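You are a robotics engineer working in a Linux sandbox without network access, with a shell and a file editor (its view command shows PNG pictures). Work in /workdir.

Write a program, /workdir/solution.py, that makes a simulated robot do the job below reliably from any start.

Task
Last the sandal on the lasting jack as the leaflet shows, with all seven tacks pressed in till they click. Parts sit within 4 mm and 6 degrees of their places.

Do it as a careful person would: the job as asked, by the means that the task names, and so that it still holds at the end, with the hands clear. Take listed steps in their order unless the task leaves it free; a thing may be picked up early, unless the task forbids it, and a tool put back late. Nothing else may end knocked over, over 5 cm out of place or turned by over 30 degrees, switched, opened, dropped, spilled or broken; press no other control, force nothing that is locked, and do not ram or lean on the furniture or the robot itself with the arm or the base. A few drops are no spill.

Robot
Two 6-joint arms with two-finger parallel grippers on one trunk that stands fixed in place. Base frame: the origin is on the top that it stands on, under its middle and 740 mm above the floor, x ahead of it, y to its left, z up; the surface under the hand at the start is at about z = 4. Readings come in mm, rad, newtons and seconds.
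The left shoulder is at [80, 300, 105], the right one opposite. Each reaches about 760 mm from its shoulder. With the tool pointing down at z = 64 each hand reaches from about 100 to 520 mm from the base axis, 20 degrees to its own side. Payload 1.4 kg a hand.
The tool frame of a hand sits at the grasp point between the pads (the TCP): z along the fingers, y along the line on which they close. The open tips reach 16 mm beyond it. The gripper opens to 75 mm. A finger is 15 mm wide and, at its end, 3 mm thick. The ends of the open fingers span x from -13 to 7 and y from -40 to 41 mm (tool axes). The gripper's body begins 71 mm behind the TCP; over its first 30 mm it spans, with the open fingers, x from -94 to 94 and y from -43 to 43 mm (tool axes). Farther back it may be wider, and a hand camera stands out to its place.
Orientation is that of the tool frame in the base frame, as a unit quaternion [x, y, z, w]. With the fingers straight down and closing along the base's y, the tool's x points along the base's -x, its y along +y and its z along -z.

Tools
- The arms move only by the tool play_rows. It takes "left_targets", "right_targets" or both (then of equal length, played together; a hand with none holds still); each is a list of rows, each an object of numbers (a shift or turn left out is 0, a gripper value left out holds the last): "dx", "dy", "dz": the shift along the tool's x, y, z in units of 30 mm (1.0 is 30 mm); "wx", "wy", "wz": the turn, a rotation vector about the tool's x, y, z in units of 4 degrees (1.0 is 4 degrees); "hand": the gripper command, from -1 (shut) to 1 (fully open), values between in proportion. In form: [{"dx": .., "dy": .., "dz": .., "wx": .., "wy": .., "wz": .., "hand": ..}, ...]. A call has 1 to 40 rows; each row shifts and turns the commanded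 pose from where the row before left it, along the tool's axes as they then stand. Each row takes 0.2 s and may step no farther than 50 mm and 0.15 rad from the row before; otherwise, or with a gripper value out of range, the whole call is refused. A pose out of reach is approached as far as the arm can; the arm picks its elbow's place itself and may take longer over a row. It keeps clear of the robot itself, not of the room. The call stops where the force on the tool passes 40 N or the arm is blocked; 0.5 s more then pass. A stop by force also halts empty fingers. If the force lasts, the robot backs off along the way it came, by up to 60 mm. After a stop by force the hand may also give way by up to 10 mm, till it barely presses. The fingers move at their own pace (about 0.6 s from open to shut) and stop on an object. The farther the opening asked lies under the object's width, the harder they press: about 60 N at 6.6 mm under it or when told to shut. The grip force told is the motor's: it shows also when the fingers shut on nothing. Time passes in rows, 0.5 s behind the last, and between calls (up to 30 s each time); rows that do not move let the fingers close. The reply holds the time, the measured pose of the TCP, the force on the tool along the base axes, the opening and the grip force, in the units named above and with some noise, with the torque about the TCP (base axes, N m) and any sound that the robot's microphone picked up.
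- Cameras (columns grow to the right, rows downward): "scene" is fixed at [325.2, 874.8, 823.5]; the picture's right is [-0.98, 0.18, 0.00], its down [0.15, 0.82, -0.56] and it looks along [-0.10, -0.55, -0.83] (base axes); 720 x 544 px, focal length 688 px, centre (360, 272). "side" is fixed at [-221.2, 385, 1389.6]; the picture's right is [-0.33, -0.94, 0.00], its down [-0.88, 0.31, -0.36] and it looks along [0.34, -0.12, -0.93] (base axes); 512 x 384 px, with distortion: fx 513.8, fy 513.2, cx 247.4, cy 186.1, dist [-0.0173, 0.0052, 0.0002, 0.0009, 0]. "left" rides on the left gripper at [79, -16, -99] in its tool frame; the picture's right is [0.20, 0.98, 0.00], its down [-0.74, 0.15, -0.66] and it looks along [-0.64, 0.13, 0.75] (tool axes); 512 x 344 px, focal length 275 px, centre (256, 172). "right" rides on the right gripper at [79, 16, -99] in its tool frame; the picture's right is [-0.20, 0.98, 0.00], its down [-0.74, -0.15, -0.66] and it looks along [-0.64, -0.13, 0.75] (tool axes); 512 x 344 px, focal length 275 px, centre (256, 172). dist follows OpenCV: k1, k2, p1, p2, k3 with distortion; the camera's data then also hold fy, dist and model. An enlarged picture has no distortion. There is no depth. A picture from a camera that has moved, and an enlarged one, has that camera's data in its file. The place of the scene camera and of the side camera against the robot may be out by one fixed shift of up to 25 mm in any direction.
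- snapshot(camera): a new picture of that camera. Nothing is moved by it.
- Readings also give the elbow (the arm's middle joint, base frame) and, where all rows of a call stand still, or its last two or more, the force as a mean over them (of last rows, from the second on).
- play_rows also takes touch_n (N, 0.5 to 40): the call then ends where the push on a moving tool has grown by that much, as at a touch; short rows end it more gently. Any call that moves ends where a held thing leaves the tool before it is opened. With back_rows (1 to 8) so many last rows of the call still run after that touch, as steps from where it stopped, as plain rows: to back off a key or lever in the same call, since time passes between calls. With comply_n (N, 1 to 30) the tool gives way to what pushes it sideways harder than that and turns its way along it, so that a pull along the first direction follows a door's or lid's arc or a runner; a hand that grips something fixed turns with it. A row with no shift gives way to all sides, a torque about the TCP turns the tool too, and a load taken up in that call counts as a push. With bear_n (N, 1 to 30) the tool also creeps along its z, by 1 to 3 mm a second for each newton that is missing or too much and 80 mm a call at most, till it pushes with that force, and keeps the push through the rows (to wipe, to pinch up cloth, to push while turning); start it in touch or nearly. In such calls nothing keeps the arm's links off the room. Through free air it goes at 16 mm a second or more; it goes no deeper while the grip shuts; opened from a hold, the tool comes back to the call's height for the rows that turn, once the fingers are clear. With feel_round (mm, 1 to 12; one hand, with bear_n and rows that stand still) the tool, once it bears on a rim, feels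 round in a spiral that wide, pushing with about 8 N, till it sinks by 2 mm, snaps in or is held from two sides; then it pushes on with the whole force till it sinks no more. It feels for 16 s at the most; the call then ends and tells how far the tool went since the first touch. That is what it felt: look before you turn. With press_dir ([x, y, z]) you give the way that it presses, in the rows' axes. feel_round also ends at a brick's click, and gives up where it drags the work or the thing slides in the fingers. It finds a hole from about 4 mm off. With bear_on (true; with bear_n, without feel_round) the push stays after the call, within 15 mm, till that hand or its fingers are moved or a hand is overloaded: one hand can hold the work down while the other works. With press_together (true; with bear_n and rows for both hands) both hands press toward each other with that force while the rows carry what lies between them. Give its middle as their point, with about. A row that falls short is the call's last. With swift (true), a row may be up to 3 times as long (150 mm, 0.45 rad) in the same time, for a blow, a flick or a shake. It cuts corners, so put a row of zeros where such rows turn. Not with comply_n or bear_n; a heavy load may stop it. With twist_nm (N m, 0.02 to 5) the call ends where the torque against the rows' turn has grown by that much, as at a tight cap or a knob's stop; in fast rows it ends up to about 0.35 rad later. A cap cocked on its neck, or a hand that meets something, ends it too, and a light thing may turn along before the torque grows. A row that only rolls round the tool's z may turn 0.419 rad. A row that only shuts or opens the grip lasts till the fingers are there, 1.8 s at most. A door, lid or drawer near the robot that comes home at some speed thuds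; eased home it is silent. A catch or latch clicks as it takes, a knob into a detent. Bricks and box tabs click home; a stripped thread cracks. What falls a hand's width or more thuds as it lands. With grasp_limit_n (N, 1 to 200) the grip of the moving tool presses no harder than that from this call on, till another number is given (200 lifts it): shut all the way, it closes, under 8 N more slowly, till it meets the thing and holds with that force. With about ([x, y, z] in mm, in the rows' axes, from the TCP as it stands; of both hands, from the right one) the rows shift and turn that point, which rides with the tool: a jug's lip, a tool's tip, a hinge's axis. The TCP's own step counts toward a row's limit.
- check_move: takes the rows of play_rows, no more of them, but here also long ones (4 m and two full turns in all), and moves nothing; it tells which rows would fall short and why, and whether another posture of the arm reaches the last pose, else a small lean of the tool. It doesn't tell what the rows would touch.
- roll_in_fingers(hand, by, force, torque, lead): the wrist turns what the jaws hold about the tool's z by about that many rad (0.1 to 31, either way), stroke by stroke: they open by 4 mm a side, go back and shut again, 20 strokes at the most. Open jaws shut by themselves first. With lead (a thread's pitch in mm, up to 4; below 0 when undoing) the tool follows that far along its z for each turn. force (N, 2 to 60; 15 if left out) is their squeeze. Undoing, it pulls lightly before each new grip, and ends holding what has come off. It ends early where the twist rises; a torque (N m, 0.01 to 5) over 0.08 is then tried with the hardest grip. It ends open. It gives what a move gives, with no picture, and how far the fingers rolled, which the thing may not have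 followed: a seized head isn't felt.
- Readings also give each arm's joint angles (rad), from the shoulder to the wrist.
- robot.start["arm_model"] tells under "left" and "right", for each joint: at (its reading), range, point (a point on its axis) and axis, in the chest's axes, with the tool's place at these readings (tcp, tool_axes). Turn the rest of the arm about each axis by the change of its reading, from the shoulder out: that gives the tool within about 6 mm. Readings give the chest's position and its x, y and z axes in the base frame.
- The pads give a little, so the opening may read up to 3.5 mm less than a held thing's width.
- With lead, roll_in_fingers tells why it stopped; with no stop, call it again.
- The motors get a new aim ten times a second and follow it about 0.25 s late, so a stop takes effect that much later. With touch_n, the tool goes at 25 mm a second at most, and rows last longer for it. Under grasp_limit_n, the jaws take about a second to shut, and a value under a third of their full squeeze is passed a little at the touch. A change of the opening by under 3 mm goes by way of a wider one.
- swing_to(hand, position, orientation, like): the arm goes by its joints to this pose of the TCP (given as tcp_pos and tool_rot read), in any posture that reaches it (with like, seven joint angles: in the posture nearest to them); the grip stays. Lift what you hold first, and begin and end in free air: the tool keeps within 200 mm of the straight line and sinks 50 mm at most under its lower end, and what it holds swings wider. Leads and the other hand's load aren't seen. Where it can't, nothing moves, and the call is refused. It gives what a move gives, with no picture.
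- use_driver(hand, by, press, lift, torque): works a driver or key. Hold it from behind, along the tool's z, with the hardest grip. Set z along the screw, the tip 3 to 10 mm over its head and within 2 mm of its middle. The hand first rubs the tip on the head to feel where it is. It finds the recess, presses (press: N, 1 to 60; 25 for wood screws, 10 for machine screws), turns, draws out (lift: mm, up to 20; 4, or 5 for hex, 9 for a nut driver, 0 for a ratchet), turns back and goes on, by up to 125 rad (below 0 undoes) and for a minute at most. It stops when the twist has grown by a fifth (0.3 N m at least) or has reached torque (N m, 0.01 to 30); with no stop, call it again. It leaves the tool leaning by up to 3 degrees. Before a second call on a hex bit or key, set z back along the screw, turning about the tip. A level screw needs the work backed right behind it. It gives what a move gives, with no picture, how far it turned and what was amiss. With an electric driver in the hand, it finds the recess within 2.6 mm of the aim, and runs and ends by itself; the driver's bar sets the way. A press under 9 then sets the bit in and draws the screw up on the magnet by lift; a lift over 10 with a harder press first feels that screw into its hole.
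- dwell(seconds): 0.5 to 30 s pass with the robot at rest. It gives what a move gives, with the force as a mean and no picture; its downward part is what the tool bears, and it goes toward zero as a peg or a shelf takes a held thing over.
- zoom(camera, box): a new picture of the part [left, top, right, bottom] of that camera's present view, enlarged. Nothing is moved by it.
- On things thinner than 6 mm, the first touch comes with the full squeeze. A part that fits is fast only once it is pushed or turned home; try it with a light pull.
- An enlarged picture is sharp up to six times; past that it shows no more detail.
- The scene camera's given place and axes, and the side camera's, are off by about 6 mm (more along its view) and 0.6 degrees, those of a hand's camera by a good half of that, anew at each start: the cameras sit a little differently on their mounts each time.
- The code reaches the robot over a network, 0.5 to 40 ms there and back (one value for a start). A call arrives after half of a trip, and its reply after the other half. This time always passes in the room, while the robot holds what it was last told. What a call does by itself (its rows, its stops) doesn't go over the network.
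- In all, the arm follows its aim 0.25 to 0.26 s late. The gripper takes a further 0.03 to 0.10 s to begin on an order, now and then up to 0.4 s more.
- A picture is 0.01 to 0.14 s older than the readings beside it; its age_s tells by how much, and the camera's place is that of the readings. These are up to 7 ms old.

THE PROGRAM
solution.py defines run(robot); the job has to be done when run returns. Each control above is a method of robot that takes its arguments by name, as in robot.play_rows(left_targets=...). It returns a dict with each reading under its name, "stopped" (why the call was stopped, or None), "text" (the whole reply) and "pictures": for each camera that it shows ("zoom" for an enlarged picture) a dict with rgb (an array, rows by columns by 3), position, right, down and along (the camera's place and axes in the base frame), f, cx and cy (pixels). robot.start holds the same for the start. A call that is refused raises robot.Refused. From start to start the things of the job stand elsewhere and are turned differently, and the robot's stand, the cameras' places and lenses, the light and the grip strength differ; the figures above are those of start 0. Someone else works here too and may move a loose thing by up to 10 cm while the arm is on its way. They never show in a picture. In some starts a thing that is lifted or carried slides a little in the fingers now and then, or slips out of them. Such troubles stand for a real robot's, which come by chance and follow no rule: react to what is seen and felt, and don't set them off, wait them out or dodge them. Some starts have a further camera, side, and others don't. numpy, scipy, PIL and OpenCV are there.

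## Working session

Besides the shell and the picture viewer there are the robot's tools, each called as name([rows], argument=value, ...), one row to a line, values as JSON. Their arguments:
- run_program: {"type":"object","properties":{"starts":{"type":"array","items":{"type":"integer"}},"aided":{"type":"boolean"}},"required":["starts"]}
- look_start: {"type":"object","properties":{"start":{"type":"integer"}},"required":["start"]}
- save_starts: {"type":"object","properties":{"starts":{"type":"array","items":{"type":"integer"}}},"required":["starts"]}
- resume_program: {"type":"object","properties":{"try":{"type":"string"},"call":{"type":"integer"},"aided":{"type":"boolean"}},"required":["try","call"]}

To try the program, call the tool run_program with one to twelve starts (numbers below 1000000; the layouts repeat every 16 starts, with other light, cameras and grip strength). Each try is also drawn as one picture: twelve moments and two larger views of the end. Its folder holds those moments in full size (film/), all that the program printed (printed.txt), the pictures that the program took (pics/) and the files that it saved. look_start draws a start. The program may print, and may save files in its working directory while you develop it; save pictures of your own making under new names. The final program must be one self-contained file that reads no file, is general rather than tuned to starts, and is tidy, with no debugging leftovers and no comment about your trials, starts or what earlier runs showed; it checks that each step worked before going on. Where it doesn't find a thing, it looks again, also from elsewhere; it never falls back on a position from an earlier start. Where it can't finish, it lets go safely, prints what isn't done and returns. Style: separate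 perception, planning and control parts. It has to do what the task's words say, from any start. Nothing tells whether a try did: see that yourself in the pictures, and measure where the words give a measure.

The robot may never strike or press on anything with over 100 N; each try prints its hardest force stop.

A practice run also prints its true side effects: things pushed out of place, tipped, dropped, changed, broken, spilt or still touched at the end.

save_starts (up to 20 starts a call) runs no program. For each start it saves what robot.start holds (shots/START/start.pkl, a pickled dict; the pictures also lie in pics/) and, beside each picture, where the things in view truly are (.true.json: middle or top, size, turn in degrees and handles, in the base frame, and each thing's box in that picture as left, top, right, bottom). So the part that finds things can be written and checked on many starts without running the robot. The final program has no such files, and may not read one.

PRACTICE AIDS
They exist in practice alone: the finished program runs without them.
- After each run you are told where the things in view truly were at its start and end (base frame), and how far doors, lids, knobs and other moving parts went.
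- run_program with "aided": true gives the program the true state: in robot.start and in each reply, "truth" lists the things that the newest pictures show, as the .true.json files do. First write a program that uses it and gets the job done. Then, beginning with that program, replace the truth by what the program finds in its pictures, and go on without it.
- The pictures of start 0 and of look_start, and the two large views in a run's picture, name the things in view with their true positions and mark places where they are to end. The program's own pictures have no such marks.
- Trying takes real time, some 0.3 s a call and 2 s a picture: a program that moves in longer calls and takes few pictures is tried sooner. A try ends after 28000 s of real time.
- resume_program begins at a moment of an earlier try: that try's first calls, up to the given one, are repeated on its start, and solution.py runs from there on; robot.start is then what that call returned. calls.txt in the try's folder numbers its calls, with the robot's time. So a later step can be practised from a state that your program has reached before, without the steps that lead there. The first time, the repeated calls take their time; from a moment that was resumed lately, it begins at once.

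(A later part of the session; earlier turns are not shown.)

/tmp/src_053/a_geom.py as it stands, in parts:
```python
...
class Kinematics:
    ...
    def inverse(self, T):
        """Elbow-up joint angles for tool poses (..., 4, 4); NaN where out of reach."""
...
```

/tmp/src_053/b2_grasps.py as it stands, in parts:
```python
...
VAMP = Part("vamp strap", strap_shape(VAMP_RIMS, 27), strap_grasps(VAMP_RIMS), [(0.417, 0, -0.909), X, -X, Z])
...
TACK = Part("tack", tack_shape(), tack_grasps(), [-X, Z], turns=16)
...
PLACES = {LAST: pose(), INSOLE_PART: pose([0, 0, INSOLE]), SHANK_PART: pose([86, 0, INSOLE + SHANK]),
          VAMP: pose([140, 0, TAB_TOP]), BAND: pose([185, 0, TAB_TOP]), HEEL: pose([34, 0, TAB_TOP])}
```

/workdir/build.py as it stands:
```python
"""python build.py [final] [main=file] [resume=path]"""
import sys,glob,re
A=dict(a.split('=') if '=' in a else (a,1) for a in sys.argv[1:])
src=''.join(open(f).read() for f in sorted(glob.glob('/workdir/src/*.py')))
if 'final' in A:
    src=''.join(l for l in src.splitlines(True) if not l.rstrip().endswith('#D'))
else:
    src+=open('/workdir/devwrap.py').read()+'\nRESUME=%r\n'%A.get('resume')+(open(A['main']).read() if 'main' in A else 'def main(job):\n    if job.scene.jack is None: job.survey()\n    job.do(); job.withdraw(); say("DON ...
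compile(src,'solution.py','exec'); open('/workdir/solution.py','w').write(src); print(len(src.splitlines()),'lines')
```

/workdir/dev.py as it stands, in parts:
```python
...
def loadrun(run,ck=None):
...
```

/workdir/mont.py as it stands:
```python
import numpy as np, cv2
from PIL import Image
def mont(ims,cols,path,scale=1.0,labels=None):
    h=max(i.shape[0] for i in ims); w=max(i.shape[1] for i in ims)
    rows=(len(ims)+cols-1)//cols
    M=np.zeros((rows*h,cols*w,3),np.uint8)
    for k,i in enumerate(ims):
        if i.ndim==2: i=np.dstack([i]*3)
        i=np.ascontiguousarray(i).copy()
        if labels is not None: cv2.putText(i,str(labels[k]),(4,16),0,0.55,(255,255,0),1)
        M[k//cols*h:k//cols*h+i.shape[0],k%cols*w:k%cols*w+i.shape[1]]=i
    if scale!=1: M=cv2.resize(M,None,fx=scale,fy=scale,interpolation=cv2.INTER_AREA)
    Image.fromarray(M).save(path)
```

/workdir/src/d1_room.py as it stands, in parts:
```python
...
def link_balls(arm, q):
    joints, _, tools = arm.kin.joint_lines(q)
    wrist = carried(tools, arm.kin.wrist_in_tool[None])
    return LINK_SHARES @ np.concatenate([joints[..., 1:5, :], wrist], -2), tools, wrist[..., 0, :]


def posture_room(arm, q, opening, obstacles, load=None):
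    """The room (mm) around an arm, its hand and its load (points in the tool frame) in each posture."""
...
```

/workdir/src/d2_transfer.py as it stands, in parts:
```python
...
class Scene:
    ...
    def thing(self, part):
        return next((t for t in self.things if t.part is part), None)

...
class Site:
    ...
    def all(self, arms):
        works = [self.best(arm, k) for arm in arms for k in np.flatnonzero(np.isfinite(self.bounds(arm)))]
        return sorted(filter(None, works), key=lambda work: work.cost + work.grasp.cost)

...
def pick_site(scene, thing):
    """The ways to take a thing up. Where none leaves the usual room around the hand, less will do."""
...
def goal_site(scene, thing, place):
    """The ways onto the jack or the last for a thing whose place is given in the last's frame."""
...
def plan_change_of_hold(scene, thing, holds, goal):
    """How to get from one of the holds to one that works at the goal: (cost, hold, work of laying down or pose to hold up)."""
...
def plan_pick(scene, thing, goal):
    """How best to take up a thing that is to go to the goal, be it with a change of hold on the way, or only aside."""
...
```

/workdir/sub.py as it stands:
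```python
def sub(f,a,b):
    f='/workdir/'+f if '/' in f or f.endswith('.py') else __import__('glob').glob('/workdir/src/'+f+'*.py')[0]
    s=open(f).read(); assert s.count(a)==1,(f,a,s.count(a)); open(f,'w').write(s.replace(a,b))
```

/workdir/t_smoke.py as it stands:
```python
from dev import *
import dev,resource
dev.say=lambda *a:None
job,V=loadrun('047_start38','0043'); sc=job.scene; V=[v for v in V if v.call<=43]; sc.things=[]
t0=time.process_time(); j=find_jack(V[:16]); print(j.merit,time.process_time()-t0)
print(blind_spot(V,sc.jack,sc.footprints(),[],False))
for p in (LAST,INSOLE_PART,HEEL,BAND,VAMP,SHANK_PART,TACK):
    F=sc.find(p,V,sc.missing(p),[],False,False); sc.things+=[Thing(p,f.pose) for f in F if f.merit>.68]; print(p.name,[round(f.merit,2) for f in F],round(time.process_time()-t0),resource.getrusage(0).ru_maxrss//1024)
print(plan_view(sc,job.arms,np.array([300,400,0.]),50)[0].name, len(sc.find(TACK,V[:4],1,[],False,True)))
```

```bash
cd /workdir && cat dev.py | head -80 && cat src/g_hands.py
```

```text
import pickle,sys,time,os
import numpy as np
from mont import mont
import glob
_src=''.join(open(f).read() for f in sorted(glob.glob('/workdir/src/*.py'))); open('/tmp/all_%d.py'%os.getuid(),'w').write(_src); exec(compile(_src,'/tmp/all_%d.py'%os.getuid(),'exec'))
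np.set_printoptions(suppress=True,precision=2,linewidth=170)
def load(run):
    D=pickle.load(open(f'/workdir/runs/{run}/log.pkl','rb')); M=pickle.load(open('/workdir/exp/masks.pkl','rb'))
    C={h:Calibration(Kinematics(D['model'][h],np.array([0,0,105.])),M[h+'C']) for h in('left','right')}
    for h in C: C[h].values=D['cal'][h]
    V={}
    for l in D['log']:
        v=View(l['pic'],C[l['arm']],l['head'],l['opening'],stand=tuple(l['q'])); v.arm=l['arm']; v.other=l.get('other'); V.setdefault(l['tag'],[]).append(v)
    return V,C
def ortho(v,T,xr,yr,sc=4,step=10,gamma=0.7):
    """plane z=0 of frame T; x to the right, y up"""
    xs=np.arange(xr[0],xr[1],1/sc); ys=np.arange(yr[1],yr[0],-1/sc)
    G=np.stack(list(np.meshgrid(xs,ys))+[np.zeros((len(ys),len(xs)))],-1)
    p=v.project(apply(T,G)).astype(np.float32)
    im=cv2.remap(v.rgb,p[...,0],p[...,1],cv2.INTER_CUBIC); im=(255*(im/255.)**gamma).astype(np.uint8)
    o=im.copy()
    for x in range(int(np.ceil(xr[0]/step))*step,int(xr[1])+1,step):
        u=int(round((x-xr[0])*sc)); cv2.line(o,(u,0),(u,len(ys)),(255,255,0) if x==0 else (255,255,255),1)
        if x%(2*step)==0: cv2.putText(im,str(x),(u+1,len(ys)-3),0,0.35,(255,255,0),1); cv2.putText(o,str(x),(u+1,len(ys)-3),0,0.35,(255,255,0),1)
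    for y in range(int(np.ceil(yr[0]/step))*step,int(yr[1])+1,step):
        u=int(round((yr[1]-y)*sc)); cv2.line(o,(0,u),(len(xs),u),(255,255,0) if y==0 else (255,255,255),1)
        if y%(2*step)==0: cv2.putText(im,str(y),(1,u-2),0,0.35,(255,255,0),1); cv2.putText(o,str(y),(1,u-2),0,0.35,(255,255,0),1)
    return cv2.addWeighted(im,0.7,o,0.3,0)
def plane(o,x,y): return pose(o,np.column_stack([x,y,np.cross(x,y)]))

def overlay(v,items,up=1,gamma=0.8,crop=None):
    im=(255*(v.rgb/255.)**gamma).astype(np.uint8)
    if up!=1: im=cv2.resize(im,None,fx=up,fy=up,interpolation=cv2.INTER_CUBIC)
    cols=[(255,0,255),(0,255,255),(255,255,0),(255,128,0),(0,0,255),(255,255,255)]; P=[]
    for k,(m,T) in enumerate(items):
        o=Outline(m,T,v,spacing=4/up)
        for p in np.round((o.pixels+0.5)*up-0.5).astype(int): im[p[1],p[0]]=cols[k%6]; im[min(p[1]+1,len(im)-1),p[0]]=cols[k%6]; P.append(p)
    return im
def tri(views,pix):
    return nearest_point(np.array([v.pose[:3,3] for v in views]),np.array([v.rays(p) for v,p in zip(views,pix)]))
def shapefit(build,P,scenes,levels=(4,3,2,1.3,0.9,0.6,0.45),psig=3.0,sig=None,posesig=(5,5,5,.1,.1,.1),keep=None,slip=(0.5,0.1),reg=None,verbose=True,spacing=4,minpx=2.0):
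    """scenes: list of [T, views, (builder override)]; P dict of params (arrays ok). returns P, poses, slips"""
    keys=list(P); shp={k:np.shape(P[k]) for k in keys}
    x=np.concatenate([np.ravel(P[k]).astype(float) for k in keys]); x0=x.copy()
    ps=np.concatenate([np.full(np.size(P[k]),1.0)*np.ravel((sig or {}).get(k,psig)) for k in keys])
    def un(x):
        o={};i=0
        for k in keys:
            n=int(np.prod(shp[k])); o[k]=x[i:i+n].reshape(shp[k]) if shp[k] else x[i]; i+=n
        return o
    Ts=[s[0].copy() for s in scenes]; T0=[t.copy() for t in Ts]
    VV=[(si,v) for si,s in enumerate(scenes) for v in s[1]]
    st=list(dict.fromkeys((si,v.stand) for si,v in VV)); slips=np.zeros((len(st),6))
    n=len(x); N=n+6*len(Ts)+6*len(st)
    for level in levels:
        found=[]; xs=x.copy(); memo={}
        for si,v in VV:
            ar=getattr(v,'args',())
            if ar not in memo: m0=build(un(x),*ar); memo[ar]=m0,np.array([(build(un(x+0.01*np.eye(n)[i]),*ar).points-m0.points)/0.01 for i in range(n)])
            m0,D=memo[ar]
            k=st.index((si,v.stand)); T=Ts[si]@twist(slips[k])
            o=Outline(m0,T,v,scenes[si][2] if len(scenes[si])>2 else (),spacing=spacing)
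            if keep:
                kk=keep(o,v)
                for a in('ends','share','rim','pixels','normals','depth','points'): setattr(o,a,getattr(o,a)[kk])
            if len(o.points)<5: continue
            px=max(level*v.f/np.median(o.depth),minpx)
            found.append((si,v,k,o,px,D[:,o.ends[:,0]]*(1-o.share)+D[:,o.ends[:,1]]*o.share)+o.profiles(v,px*1.3))
        for narrow in (.55,.45,.38,.32):
            H=np.zeros((N,N)); g=np.zeros(N); good=cnt=0; ms=[]
            for si,v,k,o,px,Dp,where,strength in found:
                tc=inv(v.pose)@Ts[si]@twist(slips[k]); pts=o.points+np.einsum('i,ipk->pk',x-xs,Dp); c=apply(tc,pts); flat=c[:,:2]/c[:,2:]
                moved=((v.f*flat+v.centre-o.pixels)*o.normals).sum(1)
                miss,w,best=pull_to_edges(where,strength,moved,narrow*px)
                push=v.f/c[:,2:]*np.c_[o.normals,-(o.normals*flat).sum(1)]@tc[:3,:3]
                J=np.zeros((len(c),N)); J[:,:n]=np.einsum('pk,ipk->pi',push,Dp); J6=np.c_[push,np.cross(pts,push)]
                J[:,n+6*si:n+6*si+6]=J6; j=n+6*len(Ts)+6*k; J[:,j:j+6]=J6
                ms+=list((miss*c[:,2]/v.f)[w>0.6]); w=w/(narrow*px*1.5)**2; H+=(J.T*w)@J; g+=(J.T*w)@miss; good+=np.minimum(best*2,1).sum(); cnt+=len(c)
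            pw=np.r_[1/ps**2,np.tile(1/np.array(posesig)**2,len(Ts)),np.tile(1/np.array([slip[0]+.3]*3+[slip[1]*DEG]*3)**2,len(st))]
            pr=np.r_[x-x0,np.concatenate([np.r_[(inv(a)@b)[:3,3],rotvec(inv(a)@b)] for a,b in zip(T0,Ts)]),slips.ravel()]


# ======================================================================
# Control: taking things up, changing the hold, and bringing them to their places
# ======================================================================

class Handling(Lookout):
    def refit(self, thing, views, reach):
        """Updates the pose of a thing that is not in the hand which took the pictures."""
        tilt = 0.06 if thing.leaning else 0.015
        fit = fit_shape(thing.part.mesh, thing.pose, views, reach, (8, 8, 2.5, tilt, tilt, 0.15), self.scene.blockers(thing))
        say("  refit", thing.part.name, round(fit.support, 2), round(fit.seen, 2), (thing.part.middle(fit.pose) - thing.middle).round(1), dpose(thing.pose, fit.pose))  #D
        draw("refit", views[-1], [(thing.part.mesh, fit.pose)])  #D
        if fit.support < 0.55 or fit.seen < min(0.15, 6 / thing.part.radius) or shade(thing.part, fit.pose, views[-1]) < -0.3:
            return False
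        thing.pose = fit.pose
        return True

    def seek_again(self, thing):
        """Looks for a thing around where it was."""
        self.views = []
        fit = self.examine(thing.part, thing.middle, [thing.pose], [thing])
        if convincing(thing.part, fit) and not self.scene.has(thing.part, fit.pose, [thing]):
            thing.pose = fit.pose
        else:
            self.scene.lose(thing)

    def feel_in_hand(self, arm, views, reach):
        """Updates the pose of the held thing in the fingers. Returns False if the pictures show that it is not there."""
        part, blockers = arm.held.part, self.scene.blockers(arm.held)

        def fitted(looseness, pivot=0):
            guess = turned_about(arm.in_hand, 8 * Z, Y * pivot * DEG)
            sigma = (3, 0.7, 3, *looseness * np.array([0.04, 0.12, 0.04]))
            return fit_shape(part.mesh, guess, views, reach + looseness, sigma, blockers, arm.name)

        fit, least = fitted(0.001 if part is TACK else 1), 0.5 if part is LAST else 0.4
        if part is LAST:        # it is heavy enough to turn between the pads
            pivoted = [fitted(2.5, pivot) for pivot in range(-50, 51, 10)]
            for other in pivoted:
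                other.support = (other.support - 0.03 - 0.15 * gap(other.pose, arm.in_hand)[1]) * (other.seen >= 0.12)
            fit = max([fit] + [other for other in pivoted if other.support > least], key=lambda other: other.support)
        elif fit.support < least:
            fit = fitted(2.5)
        say("  in hand", part.name, round(fit.support, 2), round(fit.seen, 2), dpose(arm.in_hand @ pose(inv(arm.in_hand)[:3, 3]), fit.pose @ pose(inv(arm.in_hand)[:3, 3])))  #D
        draw("inhand", views[-1], [(part.mesh, views[-1].hand.tool @ fit.pose)])  #D
        if fit.seen < 0.12 or fit.support < least:
            return fit.seen < 0.12
        sight = unit(part.middle(fit.pose) - arm.calibration.mount()[:3, 3]) * (part is TACK)      # too small to tell its distance
        arm.hold(arm.held, shifted(fit.pose, sight * np.dot(sight, part.middle(arm.in_hand) - part.middle(fit.pose))))
        return True

    def size_up(self, thing, work, earlier=()):
        """Brings the open hand over a thing, or after an earlier look nearer to it, and measures it. Returns all the views."""
        arm, (back, reach) = work.arm, (16, 3) if earlier else (45, 8)
        before = thing.pose = thing.pose if earlier else work.way[-1]
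        tool = shifted(thing.pose @ work.grasp.pose, -back * work.direction)
        if earlier:
            arm.move([tool])
        else:
            self.reach(arm, tool, work.opening)
        views = [*earlier, arm.look(apply(thing.pose, thing.part.corners), reach + 4)]
        if not self.refit(thing, views, reach):
            arm.back_out(14)
            if thing in self.scene.lying():
                self.seek_again(thing)
            thing.missed += [work.grasp.pose] * int(np.linalg.norm(thing.middle - thing.part.middle(before)) < 8)
            raise Trouble(f"the {thing.part.name} is not where it was")
        if thing.part is TACK:
            thing.pose = spun_like(thing.pose, before)
        return views

    def close_on(self, thing, work, views=None):
        """Brings the open hand to a thing, by sight, and shuts it. Returns whether the fingers hold something."""
        arm, grasp = work.arm, work.grasp
        self.size_up(thing, work, views or self.size_up(thing, work))
        tool = thing.pose @ grasp.pose
        touching = grasp.touching and (thing.part is not INSOLE_PART or thing.lowest < 6)
        above = shifted(tool, -2.5 * touching * work.direction)
        arm.move([above], 7, free=False)
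        arm.settle(above, within=0.8, along=0.7 * work.direction, tries=4, free=False)
        if touching:
            arm.touch_down(work.direction, 2.5, 2.5 if thing.leaning or thing.lowest > 6 else 8)
        arm.grip(0, 60 if thing.part is LAST or thing.part is TACK and 5 < grasp.width < 20 else 25)
        self.views = []
        in_hand = inv(arm.pose) @ thing.pose
        say("  shut", thing.part.name, arm.opening, _STATE["reply"][arm.name + "_gripper_force"], "for", round(grasp.width, 1), dpose(tool, arm.pose))  #D
        arm.grasp = grasp
        arm.hold(thing, squeezed(in_hand, inv(grasp.pose)))
        return grasp.width - 5.5 < arm.opening < grasp.width * 1.1 + 3

    def take(self, thing, goal, waiting=()):
        """Takes a thing up, after what hinders that. It is planned anew if the robot or a close look speaks against it."""
        waiting = [*waiting, thing]
        while other := hindrance(self.scene, thing, waiting):
            self.set_aside(other, waiting)
            waiting.append(other)
        for _ in range(14):
            work = (len(thing.missed) < 4 or thing.lowest > 40) and plan_pick(self.scene, thing, goal)
            if not work:
                break
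            arm, tool = work.arm, work.way[-1] @ work.grasp.pose
            self.make_way(arm)
            if arm.may_reach(tool, work.opening):
                say("PICK", thing.part.name, arm.name, "width %.1f open %.1f cost %.2f+%.2f" % (work.grasp.width, work.opening, work.cost, work.grasp.cost), tool[:3, 2])  #D
                views = self.size_up(thing, work)
                as_planned = np.less(gap(tool, thing.pose @ work.grasp.pose), (2.5, 0.06)).all()
                if as_planned or pick_site(self.scene, thing).work(arm, work.grasp):
                    return self.pick(thing, work, views)
        self.seek_again(thing)
        if thing in self.scene.things and thing.lowest < 40:
            self.rake(thing)
        raise Trouble(f"no hand can get at the {thing.part.name}")

    def rake(self, thing):
        """Drives a thing along the bench with the shut fingertips, to where hands have more room."""
        work, thing.missed = plan_rake(self.scene, thing), []
        if work is None:
            return
        arm, shift, start = work.arm, work.way[0, :3, 3] - work.way[-1, :3, 3], work.way[-1] @ work.grasp.pose
        say("RAKE", thing.part.name, arm.name, thing.middle.round(), shift.round(), start[:3, 3].round(), start[:3, 2], start[:3, 1], work.cost)  #D
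        self.reach(arm, shifted(start, -45 * work.direction), 0)
        arm.move([shifted(start, -10 * work.direction), shifted(start, 3 * Z)], 8, free=False)
        arm.touch_down(-Z, 3)
        end = shifted(arm.pose, shift + (-1 if thing.part in (SHANK_PART, INSOLE_PART) else 2.5) * Z)
        arm.move([shifted(end, -shift), end, shifted(end, 3 * Z - 5 * unit(shift))], 6, free=False)
        thing.pose = shifted(thing.pose, shift - 5 * unit(shift))
        arm.trail = [plan_retreat(self.scene, arm, work.direction)]
        arm.back_out(12)
        self.seek_again(thing)

    def pick(self, thing, work, views):
        arm = work.arm
        if self.close_on(thing, work, views):
            start = arm.pose
            arm.move([shifted(start, T[:3, 3] - work.way[-1][:3, 3]) for T in work.way[-2::-1]], 10)
            arm.trail = []
            if self.feel_in_hand(arm, [arm.look(apply(thing.pose, thing.part.corners))], 4):
                return
            if thing.part is TACK and arm.opening > 1.5:
                self.set_aside(thing)
            else:
                arm.move([shifted(start, 2 * Z)], 10, free=False)
        if arm.held:
            thing.missed.append(work.grasp.pose)
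            self.let_go(arm, work)
            self.seek_again(thing)
        raise Trouble(f"the {thing.part.name} is not held as it should be")

    def let_go(self, arm, work):
        """Opens the hand and draws it back."""
        arm.hold(None)
        with contextlib.suppress(Stopped):
            arm.relax()
        arm.grip(work.opening)
        arm.trail = [plan_retreat(self.scene, arm, work.direction)]
        arm.back_out(12)

    def lay_down(self, work):
        arm, thing = work.arm, work.arm.held
        say("LAY", thing.part.name, work.way[-1][:3, 3])  #D
        self.reach(arm, work.way[0] @ inv(arm.in_hand))
        tool = work.way[-1] @ inv(arm.in_hand)
        arm.move([shifted(tool, (4 - min(tip_height(tool, work.grasp.width), 0)) * Z)], 10)
        arm.touch_down(-Z, 4)
        self.let_go(arm, work)
        thing.pose, self.views = work.way[-1], []
        if thing.leaning or not self.refit(thing, [arm.look(apply(thing.pose, thing.part.corners), 12)], 8):
            self.seek_again(thing)
        if thing not in self.scene.things:
            raise Trouble(f"the {thing.part.name} is lost")

    def set_aside(self, thing, waiting=()):
        """Lays a thing down on a free part of the bench."""
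        say("SET ASIDE", thing.part.name)  #D
        thing.asides += 1
        if thing in self.scene.lying():
            self.take(thing, None, waiting)
        work = plan_laying_down(self.scene, next(arm for arm in self.arms if arm.held is thing))
        if work is None:
            raise Trouble(f"there is no room to lay the {thing.part.name} down")
        self.lay_down(work)

    def recover(self, afresh):
        """Draws the hands back into free air and checks what they hold. To start afresh, they lay it down."""
        for arm in self.arms:
            arm.back_out()
        for arm in self.arms:
            thing = arm.held
            if thing and arm.opening < arm.grasp.width - 7:
                say("LOST", thing.part.name)  #D
                arm.hold(None)
                self.scene.lose(thing)
                self.views = []
            elif thing and (not self.feel_in_hand(arm, [arm.look(apply(thing.pose, thing.part.corners), 15)], 8) or afresh):
                if work := plan_laying_down(self.scene, arm):
                    self.lay_down(work)

    def hand_over(self, giver, T, goal):
        """Holds the thing up in the pose T, and has the other hand take it with a grasp that works at the goal."""
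        thing, taker = giver.held, giver.partner
        say("HAND OVER", thing.part.name, T[:3, 3])  #D
        self.reach(giver, T @ inv(giver.in_hand))
        if not self.feel_in_hand(giver, [giver.look(apply(thing.pose, thing.part.corners), 15)], 4):
            raise Trouble(f"the {thing.part.name} is not held as it should be")
        site = handover_site(self.scene, thing.part, thing.pose, giver, giver.q, giver.grasp, self.scene.hard_clouds([thing]))
        plan = plan_direct([taker], site, goal)
        if plan is None:
            raise Trouble(f"the {taker.name} hand cannot get at the {thing.part.name}")
        if not self.close_on(thing, plan[1]):
            self.let_go(taker, plan[1])
            giver.hold(thing, giver.in_hand)
            raise Trouble(f"the {taker.name} hand has missed the {thing.part.name}")
        self.let_go(giver, Work(giver, giver.grasp, None, thing.pose[:3, :3] @ giver.grasp.approach, giver.grasp.width + 12, 0))
        self.park(giver)
        self.feel_in_hand(taker, [taker.look(apply(thing.pose, thing.part.corners))], 5)

    def fetch(self, thing, goal):
        """Gets a thing into a hand, with a hold that works at the goal. Returns the work to be done there."""
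        thing.fetches += 1
        for _ in range(7):
            if thing not in self.scene.things:
                raise Trouble(f"the {thing.part.name} is lost")
            arm = next((arm for arm in self.arms if arm.held is thing), None)
            if arm is None:
                self.take(thing, goal)
                continue
            hold = present_hold(arm)
            work = goal.work(arm, hold.grasp) or goal.eased(1.8).work(arm, hold.grasp)
            if any(arm.thudded for arm in self.arms):
                raise Trouble("something has fallen")
            if work:
                return work
            change = plan_change_of_hold(self.scene, thing, [hold], goal)
            if change is None:
                self.set_aside(thing)
            elif isinstance(change[2], Work):
                self.lay_down(change[2])
            else:
                self.hand_over(arm, change[2], goal)
        raise Trouble(f"no hold on the {thing.part.name} suits its place")
```

```bash
cd /workdir && python - <<'E'
from sub import sub
sub('d2_', """        count = np.cumprod(posture_room(arm, q[:count], grasp.width, self.hard) > 0).sum()
""", """        if self.only_left:      # a wrist before the other arm's shoulder leaves that no post to watch from
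            cost += 0.04 * max(220 - np.linalg.norm((link_balls(arm, q[0])[2] - arm.partner.kin.base)[:2]), 0)
        count = np.cumprod(posture_room(arm, q[:count], grasp.width, self.hard) > 0).sum()
""")
E
cat devscene.py | head -40; cat > /tmp/t1.py <<'E'
from dev import *
job,V=loadrun('054_start86','0278')
sc=job.scene
th=sc.thing(VAMP)
goal=goal_site(sc,th,PLACES[VAMP])
for w in goal.all(sc.arms)[:14]:
    q=w.arm.kin.inverse(w.way[:1]@w.grasp.pose)[0]
    print(w.arm.name, round(w.cost,2), round(w.grasp.cost,2), round(w.grasp.width), np.linalg.norm((link_balls(w.arm,q)[2]-w.arm.partner.kin.base)[:2]).round())
t=time.time()
w=plan_pick(sc,th,goal); print(w.arm.name,w.cost,time.time()-t)
holds=pick_site(sc,th).all(sc.arms)
ch=plan_change_of_hold(sc,th,holds,goal); print(ch[0],ch[1].arm.name, ch[2].way[-1][:3,3] if isinstance(ch[2],Work) else ch[2][:3,3])
E
python - < /tmp/t1.py
```

```text
from dev import *
import dev
from t_search import levelled
dev.say=dev.checkpoint=dev.draw=dev.report=lambda *a,**k:None
def scene_of(n):
    job,V,F=levelled(n)
    for p,t,T,sup,c in F:
        if p in PARTS: job.scene.things.append(Thing(p,T)); job.scene.things[-1].truth=t; job.scene.things[-1].sup=sup; job.scene.things[-1].c=c
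    for a in job.arms: a.parked=True
    return job
def why(s,t):
    site=pick_site(s,t); out=collections.Counter()
    for arm in s.arms:
        site.bounds(arm); R=site.rough[arm]
        for w,k in zip(*np.nonzero(np.isfinite(R))):
            g=site.grasps[k]; way=site.ways[w]; tools=shifted(way@g.pose,-2.5*g.touching*way[:,:3,:3]@g.approach); q=arm.kin.inverse(tools)
            if arm.margin(q).min()<=LEAST_MARGIN: out['reach']+=1; continue
            hr=site.hard.hand_room(tools,g.width,arm.balls).min(); pr=posture_room(arm,q,g.width,site.hard).min()
            if hr<=0: out['hand']+=1
            elif pr<=0: out['links']+=1
            else: out['wayin' if not site.way_in(arm,g,way[-1],tools[-1]) else 'ok']+=1
    return dict(out)
def plan_map(s,marks=(),sc=0.8):
    im=np.full((int(700*sc),int(1100*sc),3),255,np.uint8)
    def put(P,c):
        u=((650-P[:,1])*sc).astype(int); v=((640-P[:,0])*sc).astype(int); k=(u>=0)&(u<im.shape[1])&(v>=0)&(v<im.shape[0]); im[v[k],u[k]]=c
    for P,_ in s.robot+[(apply(s.jack,p),0) for p,_ in furniture_clouds()]: put(P[P[:,2]<110],(170,170,170))
    col={LAST:(0,120,0),INSOLE_PART:(200,150,50),SHANK_PART:(0,0,255),VAMP:(255,0,255),BAND:(0,160,160),HEEL:(180,180,0),TACK:(255,0,0)}
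    for t in s.things: put(t.cloud,col[t.part])
    for t in marks: cv2.circle(im,(int((650-t.middle[1])*sc),int((640-t.middle[0])*sc)),16,(0,0,0),1)
    return im
def ideal(n):
    job=scene_of(n); s=job.scene
    for t in s.things:
        if t.part is TACK:
            if t.truth['tilt']==90:
                a=t.pose[:3,2]*[1,1,0]; t.pose=frame_zy([0,0,0],unit(a),np.cross(Z,unit(a))); t.pose=shifted(t.pose,t.c*[1,1,0]+Z*t.truth['centre'][2]-t.middle)
            else: t.pose=shifted(t.pose,t.c*[1,1,0]+Z*t.truth['centre'][2]-t.middle)
    return job
def later_of(s,t):
right 0.41 0.04 24 517.0
right 0.29 0.18 24 499.0
right 0.29 0.18 24 482.0
right 0.49 0.04 24 497.0
right 0.29 0.4 24 485.0
right 0.31 0.4 24 473.0
right 0.72 0.05 2 679.0
right 0.64 0.19 2 651.0
right 0.52 0.74 3 643.0
right 0.98 0.62 4 681.0
right 1.75 0.81 4 658.0
right 2.06 0.8 4 688.0
right 2.1 0.82 6 681.0
left 2.77 0.4 24 163.0
right 0.5 0.7356817722320557
2.066596242384976 right [ 470.5  -170.95   44.  ]
```

```bash
cd /workdir && python - <<'E'
from sub import sub
sub('d2_', "    if part is TACK:        # no hand can turn", "    if part is TACK and finals:     # no hand can turn")
E
python t_smoke.py 2>&1 | tail -5; python build.py
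```

```text
toe band [np.float64(0.99)] 11 296
vamp strap [np.float64(0.84)] 18 307
shank [np.float64(0.84)] 19 307
tack [np.float64(1.02), np.float64(1.02), np.float64(1.01), np.float64(0.99), np.float64(0.95), np.float64(0.83), np.float64(0.82)] 23 307
left 1
3633 lines
```

run_program(starts=[103,97,96,99,100,101,106,109])

```text
start 103: the program ran to its end; ended at 1518 s after 969 calls; force stops 0; side effects: none; picture: runs/055_start103/film.png
truly, at the start (base frame, mm): flat-soled last middle [458.0, -125.0, 28.0], turned -108.0 degrees; punched insole middle [402.0, -144.0, 15.0], turned -89.0 degrees; short shank middle [428.0, -124.0, 16.0], turned 180.0 degrees; pink vamp strap middle [351.0, -193.0, 18.0], turned 1.0 degrees; glitter toe band middle [226.0, -153.0, 16.0], turned -159.0 degrees; gold heel piece middle [172.0, 26.0, 14.0], turned 8.0 degrees; lasting tack middle [185.0, -72.0, 6.0], turned -68.0 degrees; lasting tack middle [177.0, -148.0, 6.0], turned 22.0 degrees; lasting tack middle [78.0, 112.0, 6.0], turned 24.0 degrees; lasting tack middle [450.0, 103.0, 6.0], turned 68.0 degrees; lasting tack middle [138.0, 264.0, 6.0], turned -89.0 degrees; lasting tack middle [410.0, 246.0, 6.0], turned -102.0 degrees; lasting tack middle [379.0, 53.0, 6.0], turned 88.0 degrees; jewel stud middle [438.0, -394.0, 22.0], turned 0.0 degrees; bent shank middle [258.0, -372.0, 35.0], turned 0.0 degrees; tall silver strap middle [470.0, -462.0, 34.0], turned 0.0 degrees
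truly, at the end (base frame, mm): flat-soled last middle [279.0, -28.0, 103.0], turned -89.0 degrees; punched insole middle [279.0, -28.0, 137.0], turned -89.0 degrees; short shank middle [279.0, -1.0, 140.0], turned -89.0 degrees; pink vamp strap middle [280.0, -55.0, 114.0], turned -89.0 degrees; glitter toe band middle [279.0, -100.0, 122.0], turned -88.0 degrees; gold heel piece middle [277.0, 63.0, 127.0], turned -88.0 degrees; lasting tack middle [307.0, -55.0, 139.0], turned -163.0 degrees; lasting tack middle [256.0, -100.0, 139.0], turned -172.0 degrees; lasting tack middle [253.0, -55.0, 140.0], turned -1.0 degrees; lasting tack middle [262.0, 51.0, 140.0], turned 70.0 degrees; lasting tack middle [280.0, -126.0, 138.0], turned 15.0 degrees; lasting tack middle [294.0, 51.0, 140.0], turned 105.0 degrees; lasting tack middle [304.0, -100.0, 139.0], turned 27.0 degrees; tall silver strap middle [470.0, -462.0, 34.0], turned 0.0 degrees; padded heel pin middle [498.0, -546.0, 33.0], turned 0.0 degrees; left footbed middle [311.0, -454.0, 33.0], turned 0.0 degrees
DONE

start 97: the program ran to its end; ended at 1093 s after 697 calls; force stops 0; side effects: none; picture: runs/055_start97/film.png
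truly, at the start (base frame, mm): flat-soled last middle [373.0, 177.0, 56.0], turned -90.0 degrees; punched insole middle [367.0, -91.0, 15.0], turned -92.0 degrees; short shank middle [256.0, -132.0, 1.0], turned -35.0 degrees; pink vamp strap middle [276.0, -283.0, 20.0], turned -86.0 degrees; glitter toe band middle [283.0, 25.0, 21.0], turned -164.0 degrees; gold heel piece middle [149.0, 357.0, 14.0], turned -177.0 degrees; lasting tack middle [454.0, 202.0, 6.0], turned 164.0 degrees; lasting tack middle [129.0, 75.0, 6.0], turned 5.0 degrees; lasting tack middle [289.0, 177.0, 6.0], turned 165.0 degrees; lasting tack middle [220.0, 314.0, 6.0], turned 106.0 degrees; lasting tack middle [449.0, 153.0, 6.0], turned 43.0 degrees; lasting tack middle [91.0, 81.0, 6.0], turned -156.0 degrees; lasting tack middle [174.0, -73.0, 6.0], turned -165.0 degrees; jewel stud middle [388.0, -344.0, 22.0], turned 0.0 degrees; tall silver strap middle [420.0, -412.0, 34.0], turned 0.0 degrees; low glitter strap middle [474.0, -412.0, 25.0], turned 0.0 degrees
truly, at the end (base frame, mm): flat-soled last middle [228.0, 22.0, 103.0], turned -90.0 degrees; punched insole middle [229.0, 23.0, 137.0], turned -90.0 degrees; short shank middle [228.0, 50.0, 140.0], turned 90.0 degrees; pink vamp strap middle [229.0, -5.0, 114.0], turned -90.0 degrees; glitter toe band middle [229.0, -50.0, 122.0], turned -89.0 degrees; gold heel piece middle [229.0, 114.0, 126.0], turned -90.0 degrees; lasting tack middle [256.0, -5.0, 139.0], turned -13.0 degrees; lasting tack middle [253.0, -50.0, 139.0], turned 162.0 degrees; lasting tack middle [212.0, 101.0, 141.0], turned 9.0 degrees; lasting tack middle [205.0, -50.0, 139.0], turned 47.0 degrees; lasting tack middle [229.0, -76.0, 137.0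], turned -168.0 degrees; lasting tack middle [244.0, 101.0, 140.0], turned 34.0 degrees; lasting tack middle [202.0, -5.0, 139.0], turned -13.0 degrees; padded heel pin middle [448.0, -496.0, 33.0], turned 0.0 degrees; tall silver strap middle [420.0, -412.0, 34.0], turned 0.0 degrees; low glitter strap middle [474.0, -412.0, 25.0], turned 0.0 degrees
DONE

start 96: the program ran to its end; ended at 1105 s after 739 calls; force stops 0; side effects: none; picture: runs/055_start96/film.png
truly, at the start (base frame, mm): flat-soled last middle [423.0, 427.0, 56.0], turned -90.0 degrees; punched insole middle [409.0, 143.0, 15.0], turned -91.0 degrees; short shank middle [487.0, 153.0, 1.0], turned 178.0 degrees; pink vamp strap middle [187.0, 234.0, 16.0], turned -170.0 degrees; glitter toe band middle [216.0, 133.0, 16.0], turned 78.0 degrees; gold heel piece middle [266.0, 633.0, 14.0], turned 97.0 degrees; lasting tack middle [245.0, 572.0, 6.0], turned 172.0 degrees; lasting tack middle [361.0, 388.0, 6.0], turned -168.0 degrees; lasting tack middle [136.0, 432.0, 6.0], turned 115.0 degrees; lasting tack middle [161.0, 206.0, 6.0], turned -71.0 degrees; lasting tack middle [59.0, 505.0, 6.0], turned -9.0 degrees; lasting tack middle [508.0, 376.0, 6.0], turned 19.0 degrees; lasting tack middle [198.0, 614.0, 6.0], turned 56.0 degrees; left slotted sole middle [311.0, -265.0, 33.0], turned 0.0 degrees; padded heel pin middle [498.0, -246.0, 33.0], turned 0.0 degrees; pegged heel middle [495.0, -318.0, 26.0], turned 0.0 degrees
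truly, at the end (base frame, mm): flat-soled last middle [278.0, 272.0, 103.0], turned -90.0 degrees; punched insole middle [278.0, 272.0, 137.0], turned -90.0 degrees; short shank middle [278.0, 300.0, 140.0], turned -91.0 degrees; pink vamp strap middle [278.0, 245.0, 114.0], turned -90.0 degrees; glitter toe band middle [278.0, 199.0, 122.0], turned -90.0 degrees; gold heel piece middle [278.0, 363.0, 126.0], turned -93.0 degrees; lasting tack middle [302.0, 200.0, 139.0], turned 28.0 degrees; lasting tack middle [251.0, 245.0, 139.0], turned 41.0 degrees; lasting tack middle [305.0, 245.0, 139.0], turned 45.0 degrees; lasting tack middle [262.0, 351.0, 141.0], turned 54.0 degrees; lasting tack middle [277.0, 174.0, 138.0], turned 79.0 degrees; lasting tack middle [294.0, 351.0, 140.0], turned 142.0 degrees; lasting tack middle [254.0, 200.0, 139.0], turned 86.0 degrees; pegged heel middle [495.0, -542.0, 26.0], turned 0.0 degrees; heel tip middle [495.0, -390.0, 13.0], turned 0.0 degrees; sandal leaflet middle [642.0, -430.0, 133.0], turned -90.0 degrees
DONE

start 99: the program ran to its end; ended at 1125 s after 770 calls; force stops 0; side effects: none; picture: runs/055_start99/film.png
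truly, at the start (base frame, mm): flat-soled last middle [511.0, 134.0, 29.0], turned -100.0 degrees; punched insole middle [413.0, -143.0, 15.0], turned -90.0 degrees; short shank middle [439.0, -190.0, 18.0], turned -177.0 degrees; pink vamp strap middle [169.0, -192.0, 12.0], turned 23.0 degrees; glitter toe band middle [341.0, -93.0, 16.0], turned -10.0 degrees; gold heel piece middle [356.0, 270.0, 14.0], turned -70.0 degrees; lasting tack middle [364.0, 32.0, 6.0], turned -87.0 degrees; lasting tack middle [102.0, 148.0, 6.0], turned -72.0 degrees; lasting tack middle [94.0, -86.0, 6.0], turned 79.0 degrees; lasting tack middle [164.0, 216.0, 6.0], turned -109.0 degrees; lasting tack middle [147.0, 112.0, 6.0], turned -97.0 degrees; lasting tack middle [284.0, -82.0, 6.0], turned 96.0 degrees; lasting tack middle [136.0, 15.0, 6.0], turned -73.0 degrees; jewel stud middle [438.0, -394.0, 22.0], turned 0.0 degrees; bent shank middle [258.0, -372.0, 35.0], turned 0.0 degrees; tall silver strap middle [470.0, -462.0, 34.0], turned 0.0 degrees
truly, at the end (base frame, mm): flat-soled last middle [278.0, -28.0, 103.0], turned -90.0 degrees; punched insole middle [278.0, -28.0, 137.0], turned -90.0 degrees; short shank middle [278.0, -1.0, 140.0], turned -89.0 degrees; pink vamp strap middle [279.0, -56.0, 114.0], turned -90.0 degrees; glitter toe band middle [278.0, -99.0, 122.0], turned -89.0 degrees; gold heel piece middle [277.0, 62.0, 126.0], turned -90.0 degrees; lasting tack middle [262.0, 51.0, 140.0], turned -84.0 degrees; lasting tack middle [255.0, -100.0, 139.0], turned 49.0 degrees; lasting tack middle [305.0, -55.0, 139.0], turned 50.0 degrees; lasting tack middle [279.0, -126.0, 137.0], turned -165.0 degrees; lasting tack middle [251.0, -55.0, 139.0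], turned 7.0 degrees; lasting tack middle [303.0, -100.0, 139.0], turned 34.0 degrees; lasting tack middle [294.0, 51.0, 140.0], turned 39.0 degrees; tall silver strap middle [470.0, -462.0, 34.0], turned 0.0 degrees; padded heel pin middle [498.0, -546.0, 33.0], turned 0.0 degrees; left footbed middle [311.0, -454.0, 33.0], turned 0.0 degrees
DONE

start 100: the program ran to its end; ended at 3898 s after 927 calls; force stops 0; side effects: none; picture: runs/055_start100/film.png
truly, at the start (base frame, mm): flat-soled last middle [423.0, 227.0, 56.0], turned -90.0 degrees; punched insole middle [413.0, -43.0, 15.0], turned -90.0 degrees; short shank middle [477.0, -169.0, 1.0], turned 68.0 degrees; pink vamp strap middle [376.0, 207.0, 12.0], turned 168.0 degrees; glitter toe band middle [171.0, -52.0, 16.0], turned 126.0 degrees; gold heel piece middle [146.0, 153.0, 14.0], turned -95.0 degrees; lasting tack middle [247.0, 16.0, 6.0], turned 0.0 degrees; lasting tack middle [236.0, 89.0, 16.0], turned 97.0 degrees; lasting tack middle [330.0, 82.0, 6.0], turned 168.0 degrees; lasting tack middle [213.0, 412.0, 6.0], turned -24.0 degrees; lasting tack middle [344.0, 11.0, 6.0], turned -160.0 degrees; lasting tack middle [282.0, -8.0, 6.0], turned -23.0 degrees; lasting tack middle [180.0, 54.0, 6.0], turned 60.0 degrees; jewel stud middle [438.0, -294.0, 22.0], turned 0.0 degrees; tall silver strap middle [470.0, -362.0, 34.0], turned 0.0 degrees; left footbed middle [311.0, -354.0, 33.0], turned 0.0 degrees
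truly, at the end (base frame, mm): flat-soled last middle [278.0, 72.0, 103.0], turned -90.0 degrees; punched insole middle [277.0, 72.0, 137.0], turned -90.0 degrees; short shank middle [245.0, 7.0, 139.0], turned -140.0 degrees; pink vamp strap middle [376.0, 207.0, 12.0], turned 168.0 degrees; glitter toe band middle [171.0, -52.0, 16.0], turned 126.0 degrees; gold heel piece middle [146.0, 153.0, 14.0], turned -95.0 degrees; lasting tack middle [130.0, 16.0, 6.0], turned 10.0 degrees; lasting tack middle [189.0, -116.0, 6.0], turned -70.0 degrees; lasting tack middle [504.0, 304.0, 6.0], turned -170.0 degrees; lasting tack middle [213.0, 412.0, 6.0], turned -24.0 degrees; lasting tack middle [491.0, 98.0, 6.0], turned 150.0 degrees; lasting tack middle [515.0, 364.0, 6.0], turned 151.0 degrees; lasting tack middle [180.0, 54.0, 6.0], turned 60.0 degrees; padded heel pin middle [498.0, -446.0, 33.0], turned 0.0 degrees; pegged heel middle [495.0, -518.0, 26.0], turned 0.0 degrees; left slotted sole middle [311.0, -465.0, 33.0], turned 0.0 degrees
GAVE UP no shank is to be seen

start 101: the program ran to its end; ended at 1777 s after 995 calls; force stops 0; side effects: none; picture: runs/055_start101/film.png
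truly, at the start (base frame, mm): flat-soled last middle [343.0, -10.0, 27.0], turned -147.0 degrees; punched insole middle [420.0, -148.0, 15.0], turned -93.0 degrees; short shank middle [142.0, 38.0, 1.0], turned -40.0 degrees; pink vamp strap middle [90.0, -177.0, 31.0], turned -44.0 degrees; glitter toe band middle [161.0, -131.0, 16.0], turned 170.0 degrees; gold heel piece middle [65.0, 136.0, 14.0], turned 92.0 degrees; lasting tack middle [483.0, 277.0, 6.0], turned 125.0 degrees; lasting tack middle [350.0, 220.0, 6.0], turned 27.0 degrees; lasting tack middle [311.0, 299.0, 6.0], turned -120.0 degrees; lasting tack middle [456.0, 4.0, 6.0], turned -24.0 degrees; lasting tack middle [385.0, 211.0, 6.0], turned -19.0 degrees; lasting tack middle [248.0, -94.0, 6.0], turned 112.0 degrees; lasting tack middle [176.0, 97.0, 6.0], turned 109.0 degrees; jewel stud middle [438.0, -394.0, 22.0], turned 0.0 degrees; bent shank middle [258.0, -372.0, 35.0], turned 0.0 degrees; tall silver strap middle [470.0, -462.0, 34.0], turned 0.0 degrees
truly, at the end (base frame, mm): flat-soled last middle [278.0, -28.0, 103.0], turned -90.0 degrees; punched insole middle [278.0, -29.0, 137.0], turned -90.0 degrees; short shank middle [278.0, -2.0, 140.0], turned -90.0 degrees; pink vamp strap middle [279.0, -56.0, 114.0], turned -89.0 degrees; glitter toe band middle [278.0, -101.0, 122.0], turned -90.0 degrees; gold heel piece middle [278.0, 63.0, 126.0], turned -90.0 degrees; lasting tack middle [252.0, -55.0, 140.0], turned 41.0 degrees; lasting tack middle [262.0, 51.0, 140.0], turned 36.0 degrees; lasting tack middle [306.0, -55.0, 140.0], turned -30.0 degrees; lasting tack middle [294.0, 51.0, 140.0], turned -14.0 degrees; lasting tack middle [255.0, -100.0, 139.0],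 turned 54.0 degrees; lasting tack middle [279.0, -126.0, 137.0], turned -106.0 degrees; lasting tack middle [303.0, -100.0, 139.0], turned 38.0 degrees; tall silver strap middle [470.0, -462.0, 34.0], turned 0.0 degrees; padded heel pin middle [498.0, -546.0, 33.0], turned 0.0 degrees; low glitter strap middle [524.0, -462.0, 25.0], turned 0.0 degrees
DONE

start 106: the program ran to its end; ended at 1690 s after 1024 calls; force stops 0; side effects: none; picture: runs/055_start106/film.png
truly, at the start (base frame, mm): flat-soled last middle [273.0, 297.0, 27.0], turned -165.0 degrees; punched insole middle [413.0, -143.0, 15.0], turned -90.0 degrees; short shank middle [416.0, -252.0, 18.0], turned -117.0 degrees; pink vamp strap middle [268.0, -119.0, 12.0], turned -145.0 degrees; glitter toe band middle [159.0, -196.0, 16.0], turned -24.0 degrees; gold heel piece middle [161.0, 55.0, 14.0], turned -26.0 degrees; lasting tack middle [518.0, 78.0, 6.0], turned 51.0 degrees; lasting tack middle [322.0, -81.0, 6.0], turned 128.0 degrees; lasting tack middle [246.0, 122.0, 6.0], turned -115.0 degrees; lasting tack middle [459.0, 151.0, 6.0], turned 0.0 degrees; lasting tack middle [273.0, -135.0, 6.0], turned 1.0 degrees; lasting tack middle [404.0, 69.0, 6.0], turned 139.0 degrees; lasting tack middle [290.0, -68.0, 6.0], turned -103.0 degrees; jewel stud middle [438.0, -394.0, 22.0], turned 0.0 degrees; tall silver strap middle [470.0, -462.0, 34.0], turned 0.0 degrees; left footbed middle [311.0, -454.0, 33.0], turned 0.0 degrees
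truly, at the end (base frame, mm): flat-soled last middle [278.0, -28.0, 103.0], turned -90.0 degrees; punched insole middle [278.0, -27.0, 137.0], turned -90.0 degrees; short shank middle [277.0, -2.0, 140.0], turned -90.0 degrees; pink vamp strap middle [277.0, -55.0, 114.0], turned -90.0 degrees; glitter toe band middle [277.0, -100.0, 122.0], turned -93.0 degrees; gold heel piece middle [277.0, 64.0, 126.0], turned -89.0 degrees; lasting tack middle [262.0, 51.0, 140.0], turned 123.0 degrees; lasting tack middle [294.0, 51.0, 140.0], turned -22.0 degrees; lasting tack middle [305.0, -55.0, 139.0], turned -27.0 degrees; lasting tack middle [277.0, -126.0, 137.0], turned 120.0 degrees; lasting tack middle [251.0, -55.0, 139.0], turned 52.0 degrees; lasting tack middle [301.0, -100.0, 139.0], turned 49.0 degrees; lasting tack middle [253.0, -100.0, 140.0], turned 119.0 degrees; tall silver strap middle [470.0, -462.0, 34.0], turned 0.0 degrees; padded heel pin middle [498.0, -546.0, 33.0], turned 0.0 degrees; left footbed middle [311.0, -454.0, 33.0], turned 0.0 degrees
DONE

start 109: the program ran to its end; ended at 1459 s after 897 calls; force stops 0; side effects: none; picture: runs/055_start109/film.png
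truly, at the start (base frame, mm): flat-soled last middle [423.0, 227.0, 56.0], turned -90.0 degrees; punched insole middle [413.0, -43.0, 15.0], turned -90.0 degrees; short shank middle [394.0, -112.0, 18.0], turned -121.0 degrees; pink vamp strap middle [181.0, 173.0, 15.0], turned 13.0 degrees; glitter toe band middle [335.0, -28.0, 16.0], turned 9.0 degrees; gold heel piece middle [433.0, 443.0, 14.0], turned -43.0 degrees; lasting tack middle [113.0, 29.0, 6.0], turned -13.0 degrees; lasting tack middle [305.0, 397.0, 6.0], turned -24.0 degrees; lasting tack middle [112.0, 231.0, 6.0], turned 132.0 degrees; lasting tack middle [244.0, 406.0, 6.0], turned 156.0 degrees; lasting tack middle [357.0, 138.0, 6.0], turned -14.0 degrees; lasting tack middle [197.0, 407.0, 6.0], turned -54.0 degrees; jewel stud middle [438.0, -294.0, 22.0], turned 0.0 degrees; tall silver strap middle [470.0, -362.0, 34.0], turned 0.0 degrees; left footbed middle [311.0, -354.0, 33.0], turned 0.0 degrees; bent shank middle [258.0, -272.0, 35.0], turned 0.0 degrees
truly, at the end (base frame, mm): flat-soled last middle [277.0, 72.0, 103.0], turned -91.0 degrees; punched insole middle [277.0, 72.0, 137.0], turned -91.0 degrees; short shank middle [277.0, 99.0, 140.0], turned -91.0 degrees; pink vamp strap middle [276.0, 45.0, 114.0], turned -91.0 degrees; glitter toe band middle [276.0, 0.0, 122.0], turned -93.0 degrees; gold heel piece middle [278.0, 164.0, 126.0], turned -91.0 degrees; lasting tack middle [300.0, 0.0, 139.0], turned -170.0 degrees; lasting tack middle [304.0, 45.0, 140.0], turned 30.0 degrees; lasting tack middle [276.0, -26.0, 137.0], turned 159.0 degrees; lasting tack middle [250.0, 45.0, 139.0], turned -6.0 degrees; lasting tack middle [252.0, 0.0, 139.0], turned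 59.0 degrees; lasting tack middle [294.0, 151.0, 140.0], turned 17.0 degrees; lasting tack middle [262.0, 151.0, 140.0], turned 14.0 degrees; left slotted sole middle [311.0, -465.0, 33.0], turned 0.0 degrees; pegged heel middle [495.0, -518.0, 26.0], turned 0.0 degrees; left footbed middle [311.0, -354.0, 33.0], turned 0.0 degrees
DONE
```

```bash
cd /workdir; grep -l BUG runs/055_*/log.txt; grep -h "STEP\|TROUBLE\|TEXT\|LAY\|ASIDE\|HAND\|PICK\|RAKE\|LOST" runs/055_start100/log.txt | cut -c1-170 | head -90
```

```text
  36   57s cpu 17| STEP last None 0
  43   89s cpu 32| STEP last None 0
  43   89s cpu 45| SET ASIDE tack
  43   89s cpu 46| PICK tack left width 11.9 open 35.9 cost 0.19+0.90 [-0.13 -0.31 -0.94]
  55  134s cpu 46| LAY tack [503.29 365.99   5.93]
  62  148s cpu 59| SET ASIDE tack
  62  148s cpu 61| PICK tack left width 11.9 open 35.9 cost 0.19+0.90 [-0.   -0.34 -0.94]
  73  176s cpu 61| LAY tack [117.54  17.72   5.93]
  83  186s cpu 71| SET ASIDE tack
  83  186s cpu 72| PICK tack left width 11.9 open 18.9 cost 1.45+2.14 [-0.08 -0.41 -0.91]
  92  209s cpu 75| LAY tack [490.37 306.16   5.93]
 100  222s cpu 76| SET ASIDE tack
 101  228s cpu 77| PICK tack right width 11.9 open 35.9 cost 0.18+0.45 [-0.2   0.53 -0.82]
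 111  242s cpu 77| LAY tack [478.21 102.09   5.93]
 118  251s cpu 90| SET ASIDE tack
 119  270s cpu 91| PICK tack left width 11.9 open 35.9 cost 0.18+0.22 [ 0.66  0.07 -0.75]
 127  282s cpu 92| LAY tack [ 175.88 -113.89    5.93]
 135  297s cpu 92| STEP last None 0
 135  297s cpu 92| PICK last left width 52.1 open 75.0 cost 0.49+0.22 [-0.01 -0.5  -0.87]
 167  341s cpu 95| STEP insole None 0
 168  346s cpu 95| PICK insole left width 52.7 open 75.0 cost 0.00+0.45 [ 0.06 -0.7  -0.71]
 177  364s cpu 96| TROUBLE the insole is not where it was
 181  380s cpu 96| STEP insole None 1
 182  384s cpu 97| PICK insole right width 53.3 open 75.0 cost 0.00+0.29 [ 0.04  0.5  -0.86]
 232  460s cpu101| STEP shank None 0
 233  465s cpu101| PICK shank right width 16.0 open 40.0 cost 0.12+0.12 [ 0.15  0.39 -0.91]
 243  479s cpu102| TEXT ['heard: thud', 'stopped in row 8 (right hand): the held thing left the tool; the commanded pose is now the measured one']
 243  479s cpu102| TROUBLE the right arm was stopped: stopped in row 8 (right hand): the held thing left the tool; the commanded pose is now the measured one
 243  479s cpu102| LOST shank
 247  486s cpu102| STEP shank None 1
 269  530s cpu107| STEP shank None 1
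 269  530s cpu108| PICK shank right width 16.0 open 28.0 cost 0.90+1.12 [-0.07  0.48 -0.88]
 287  564s cpu109| TROUBLE the shank is not held as it should be
 291  573s cpu109| STEP shank None 2
 375  871s cpu160| TROUBLE no shank is to be seen
 379  878s cpu160| STEP shank None 2
 437 1080s cpu217| TROUBLE no shank is to be seen
 441 1087s cpu217| STEP shank None 2
 489 1292s cpu312| TROUBLE no shank is to be seen
 493 1300s cpu313| STEP shank None 2
 545 1555s cpu444| TROUBLE no shank is to be seen
 549 1565s cpu444| STEP shank None 2
 595 1862s cpu615| TROUBLE no shank is to be seen
 599 1868s cpu616| STEP shank None 2
 661 2193s cpu796| TROUBLE no shank is to be seen
 665 2202s cpu797| STEP shank None 2
 713 2490s cpu1009| TROUBLE the right arm finds no free route
 717 2504s cpu1009| STEP shank None 2
 757 2793s cpu1221| TROUBLE no shank is to be seen
 761 2802s cpu1222| STEP shank None 2
 811 3130s cpu1489| TROUBLE no shank is to be seen
 815 3136s cpu1489| STEP shank None 2
 867 3498s cpu1771| TROUBLE no shank is to be seen
 872 3510s cpu1772| STEP shank None 2
 926 3892s cpu2101| TROUBLE no shank is to be seen
```

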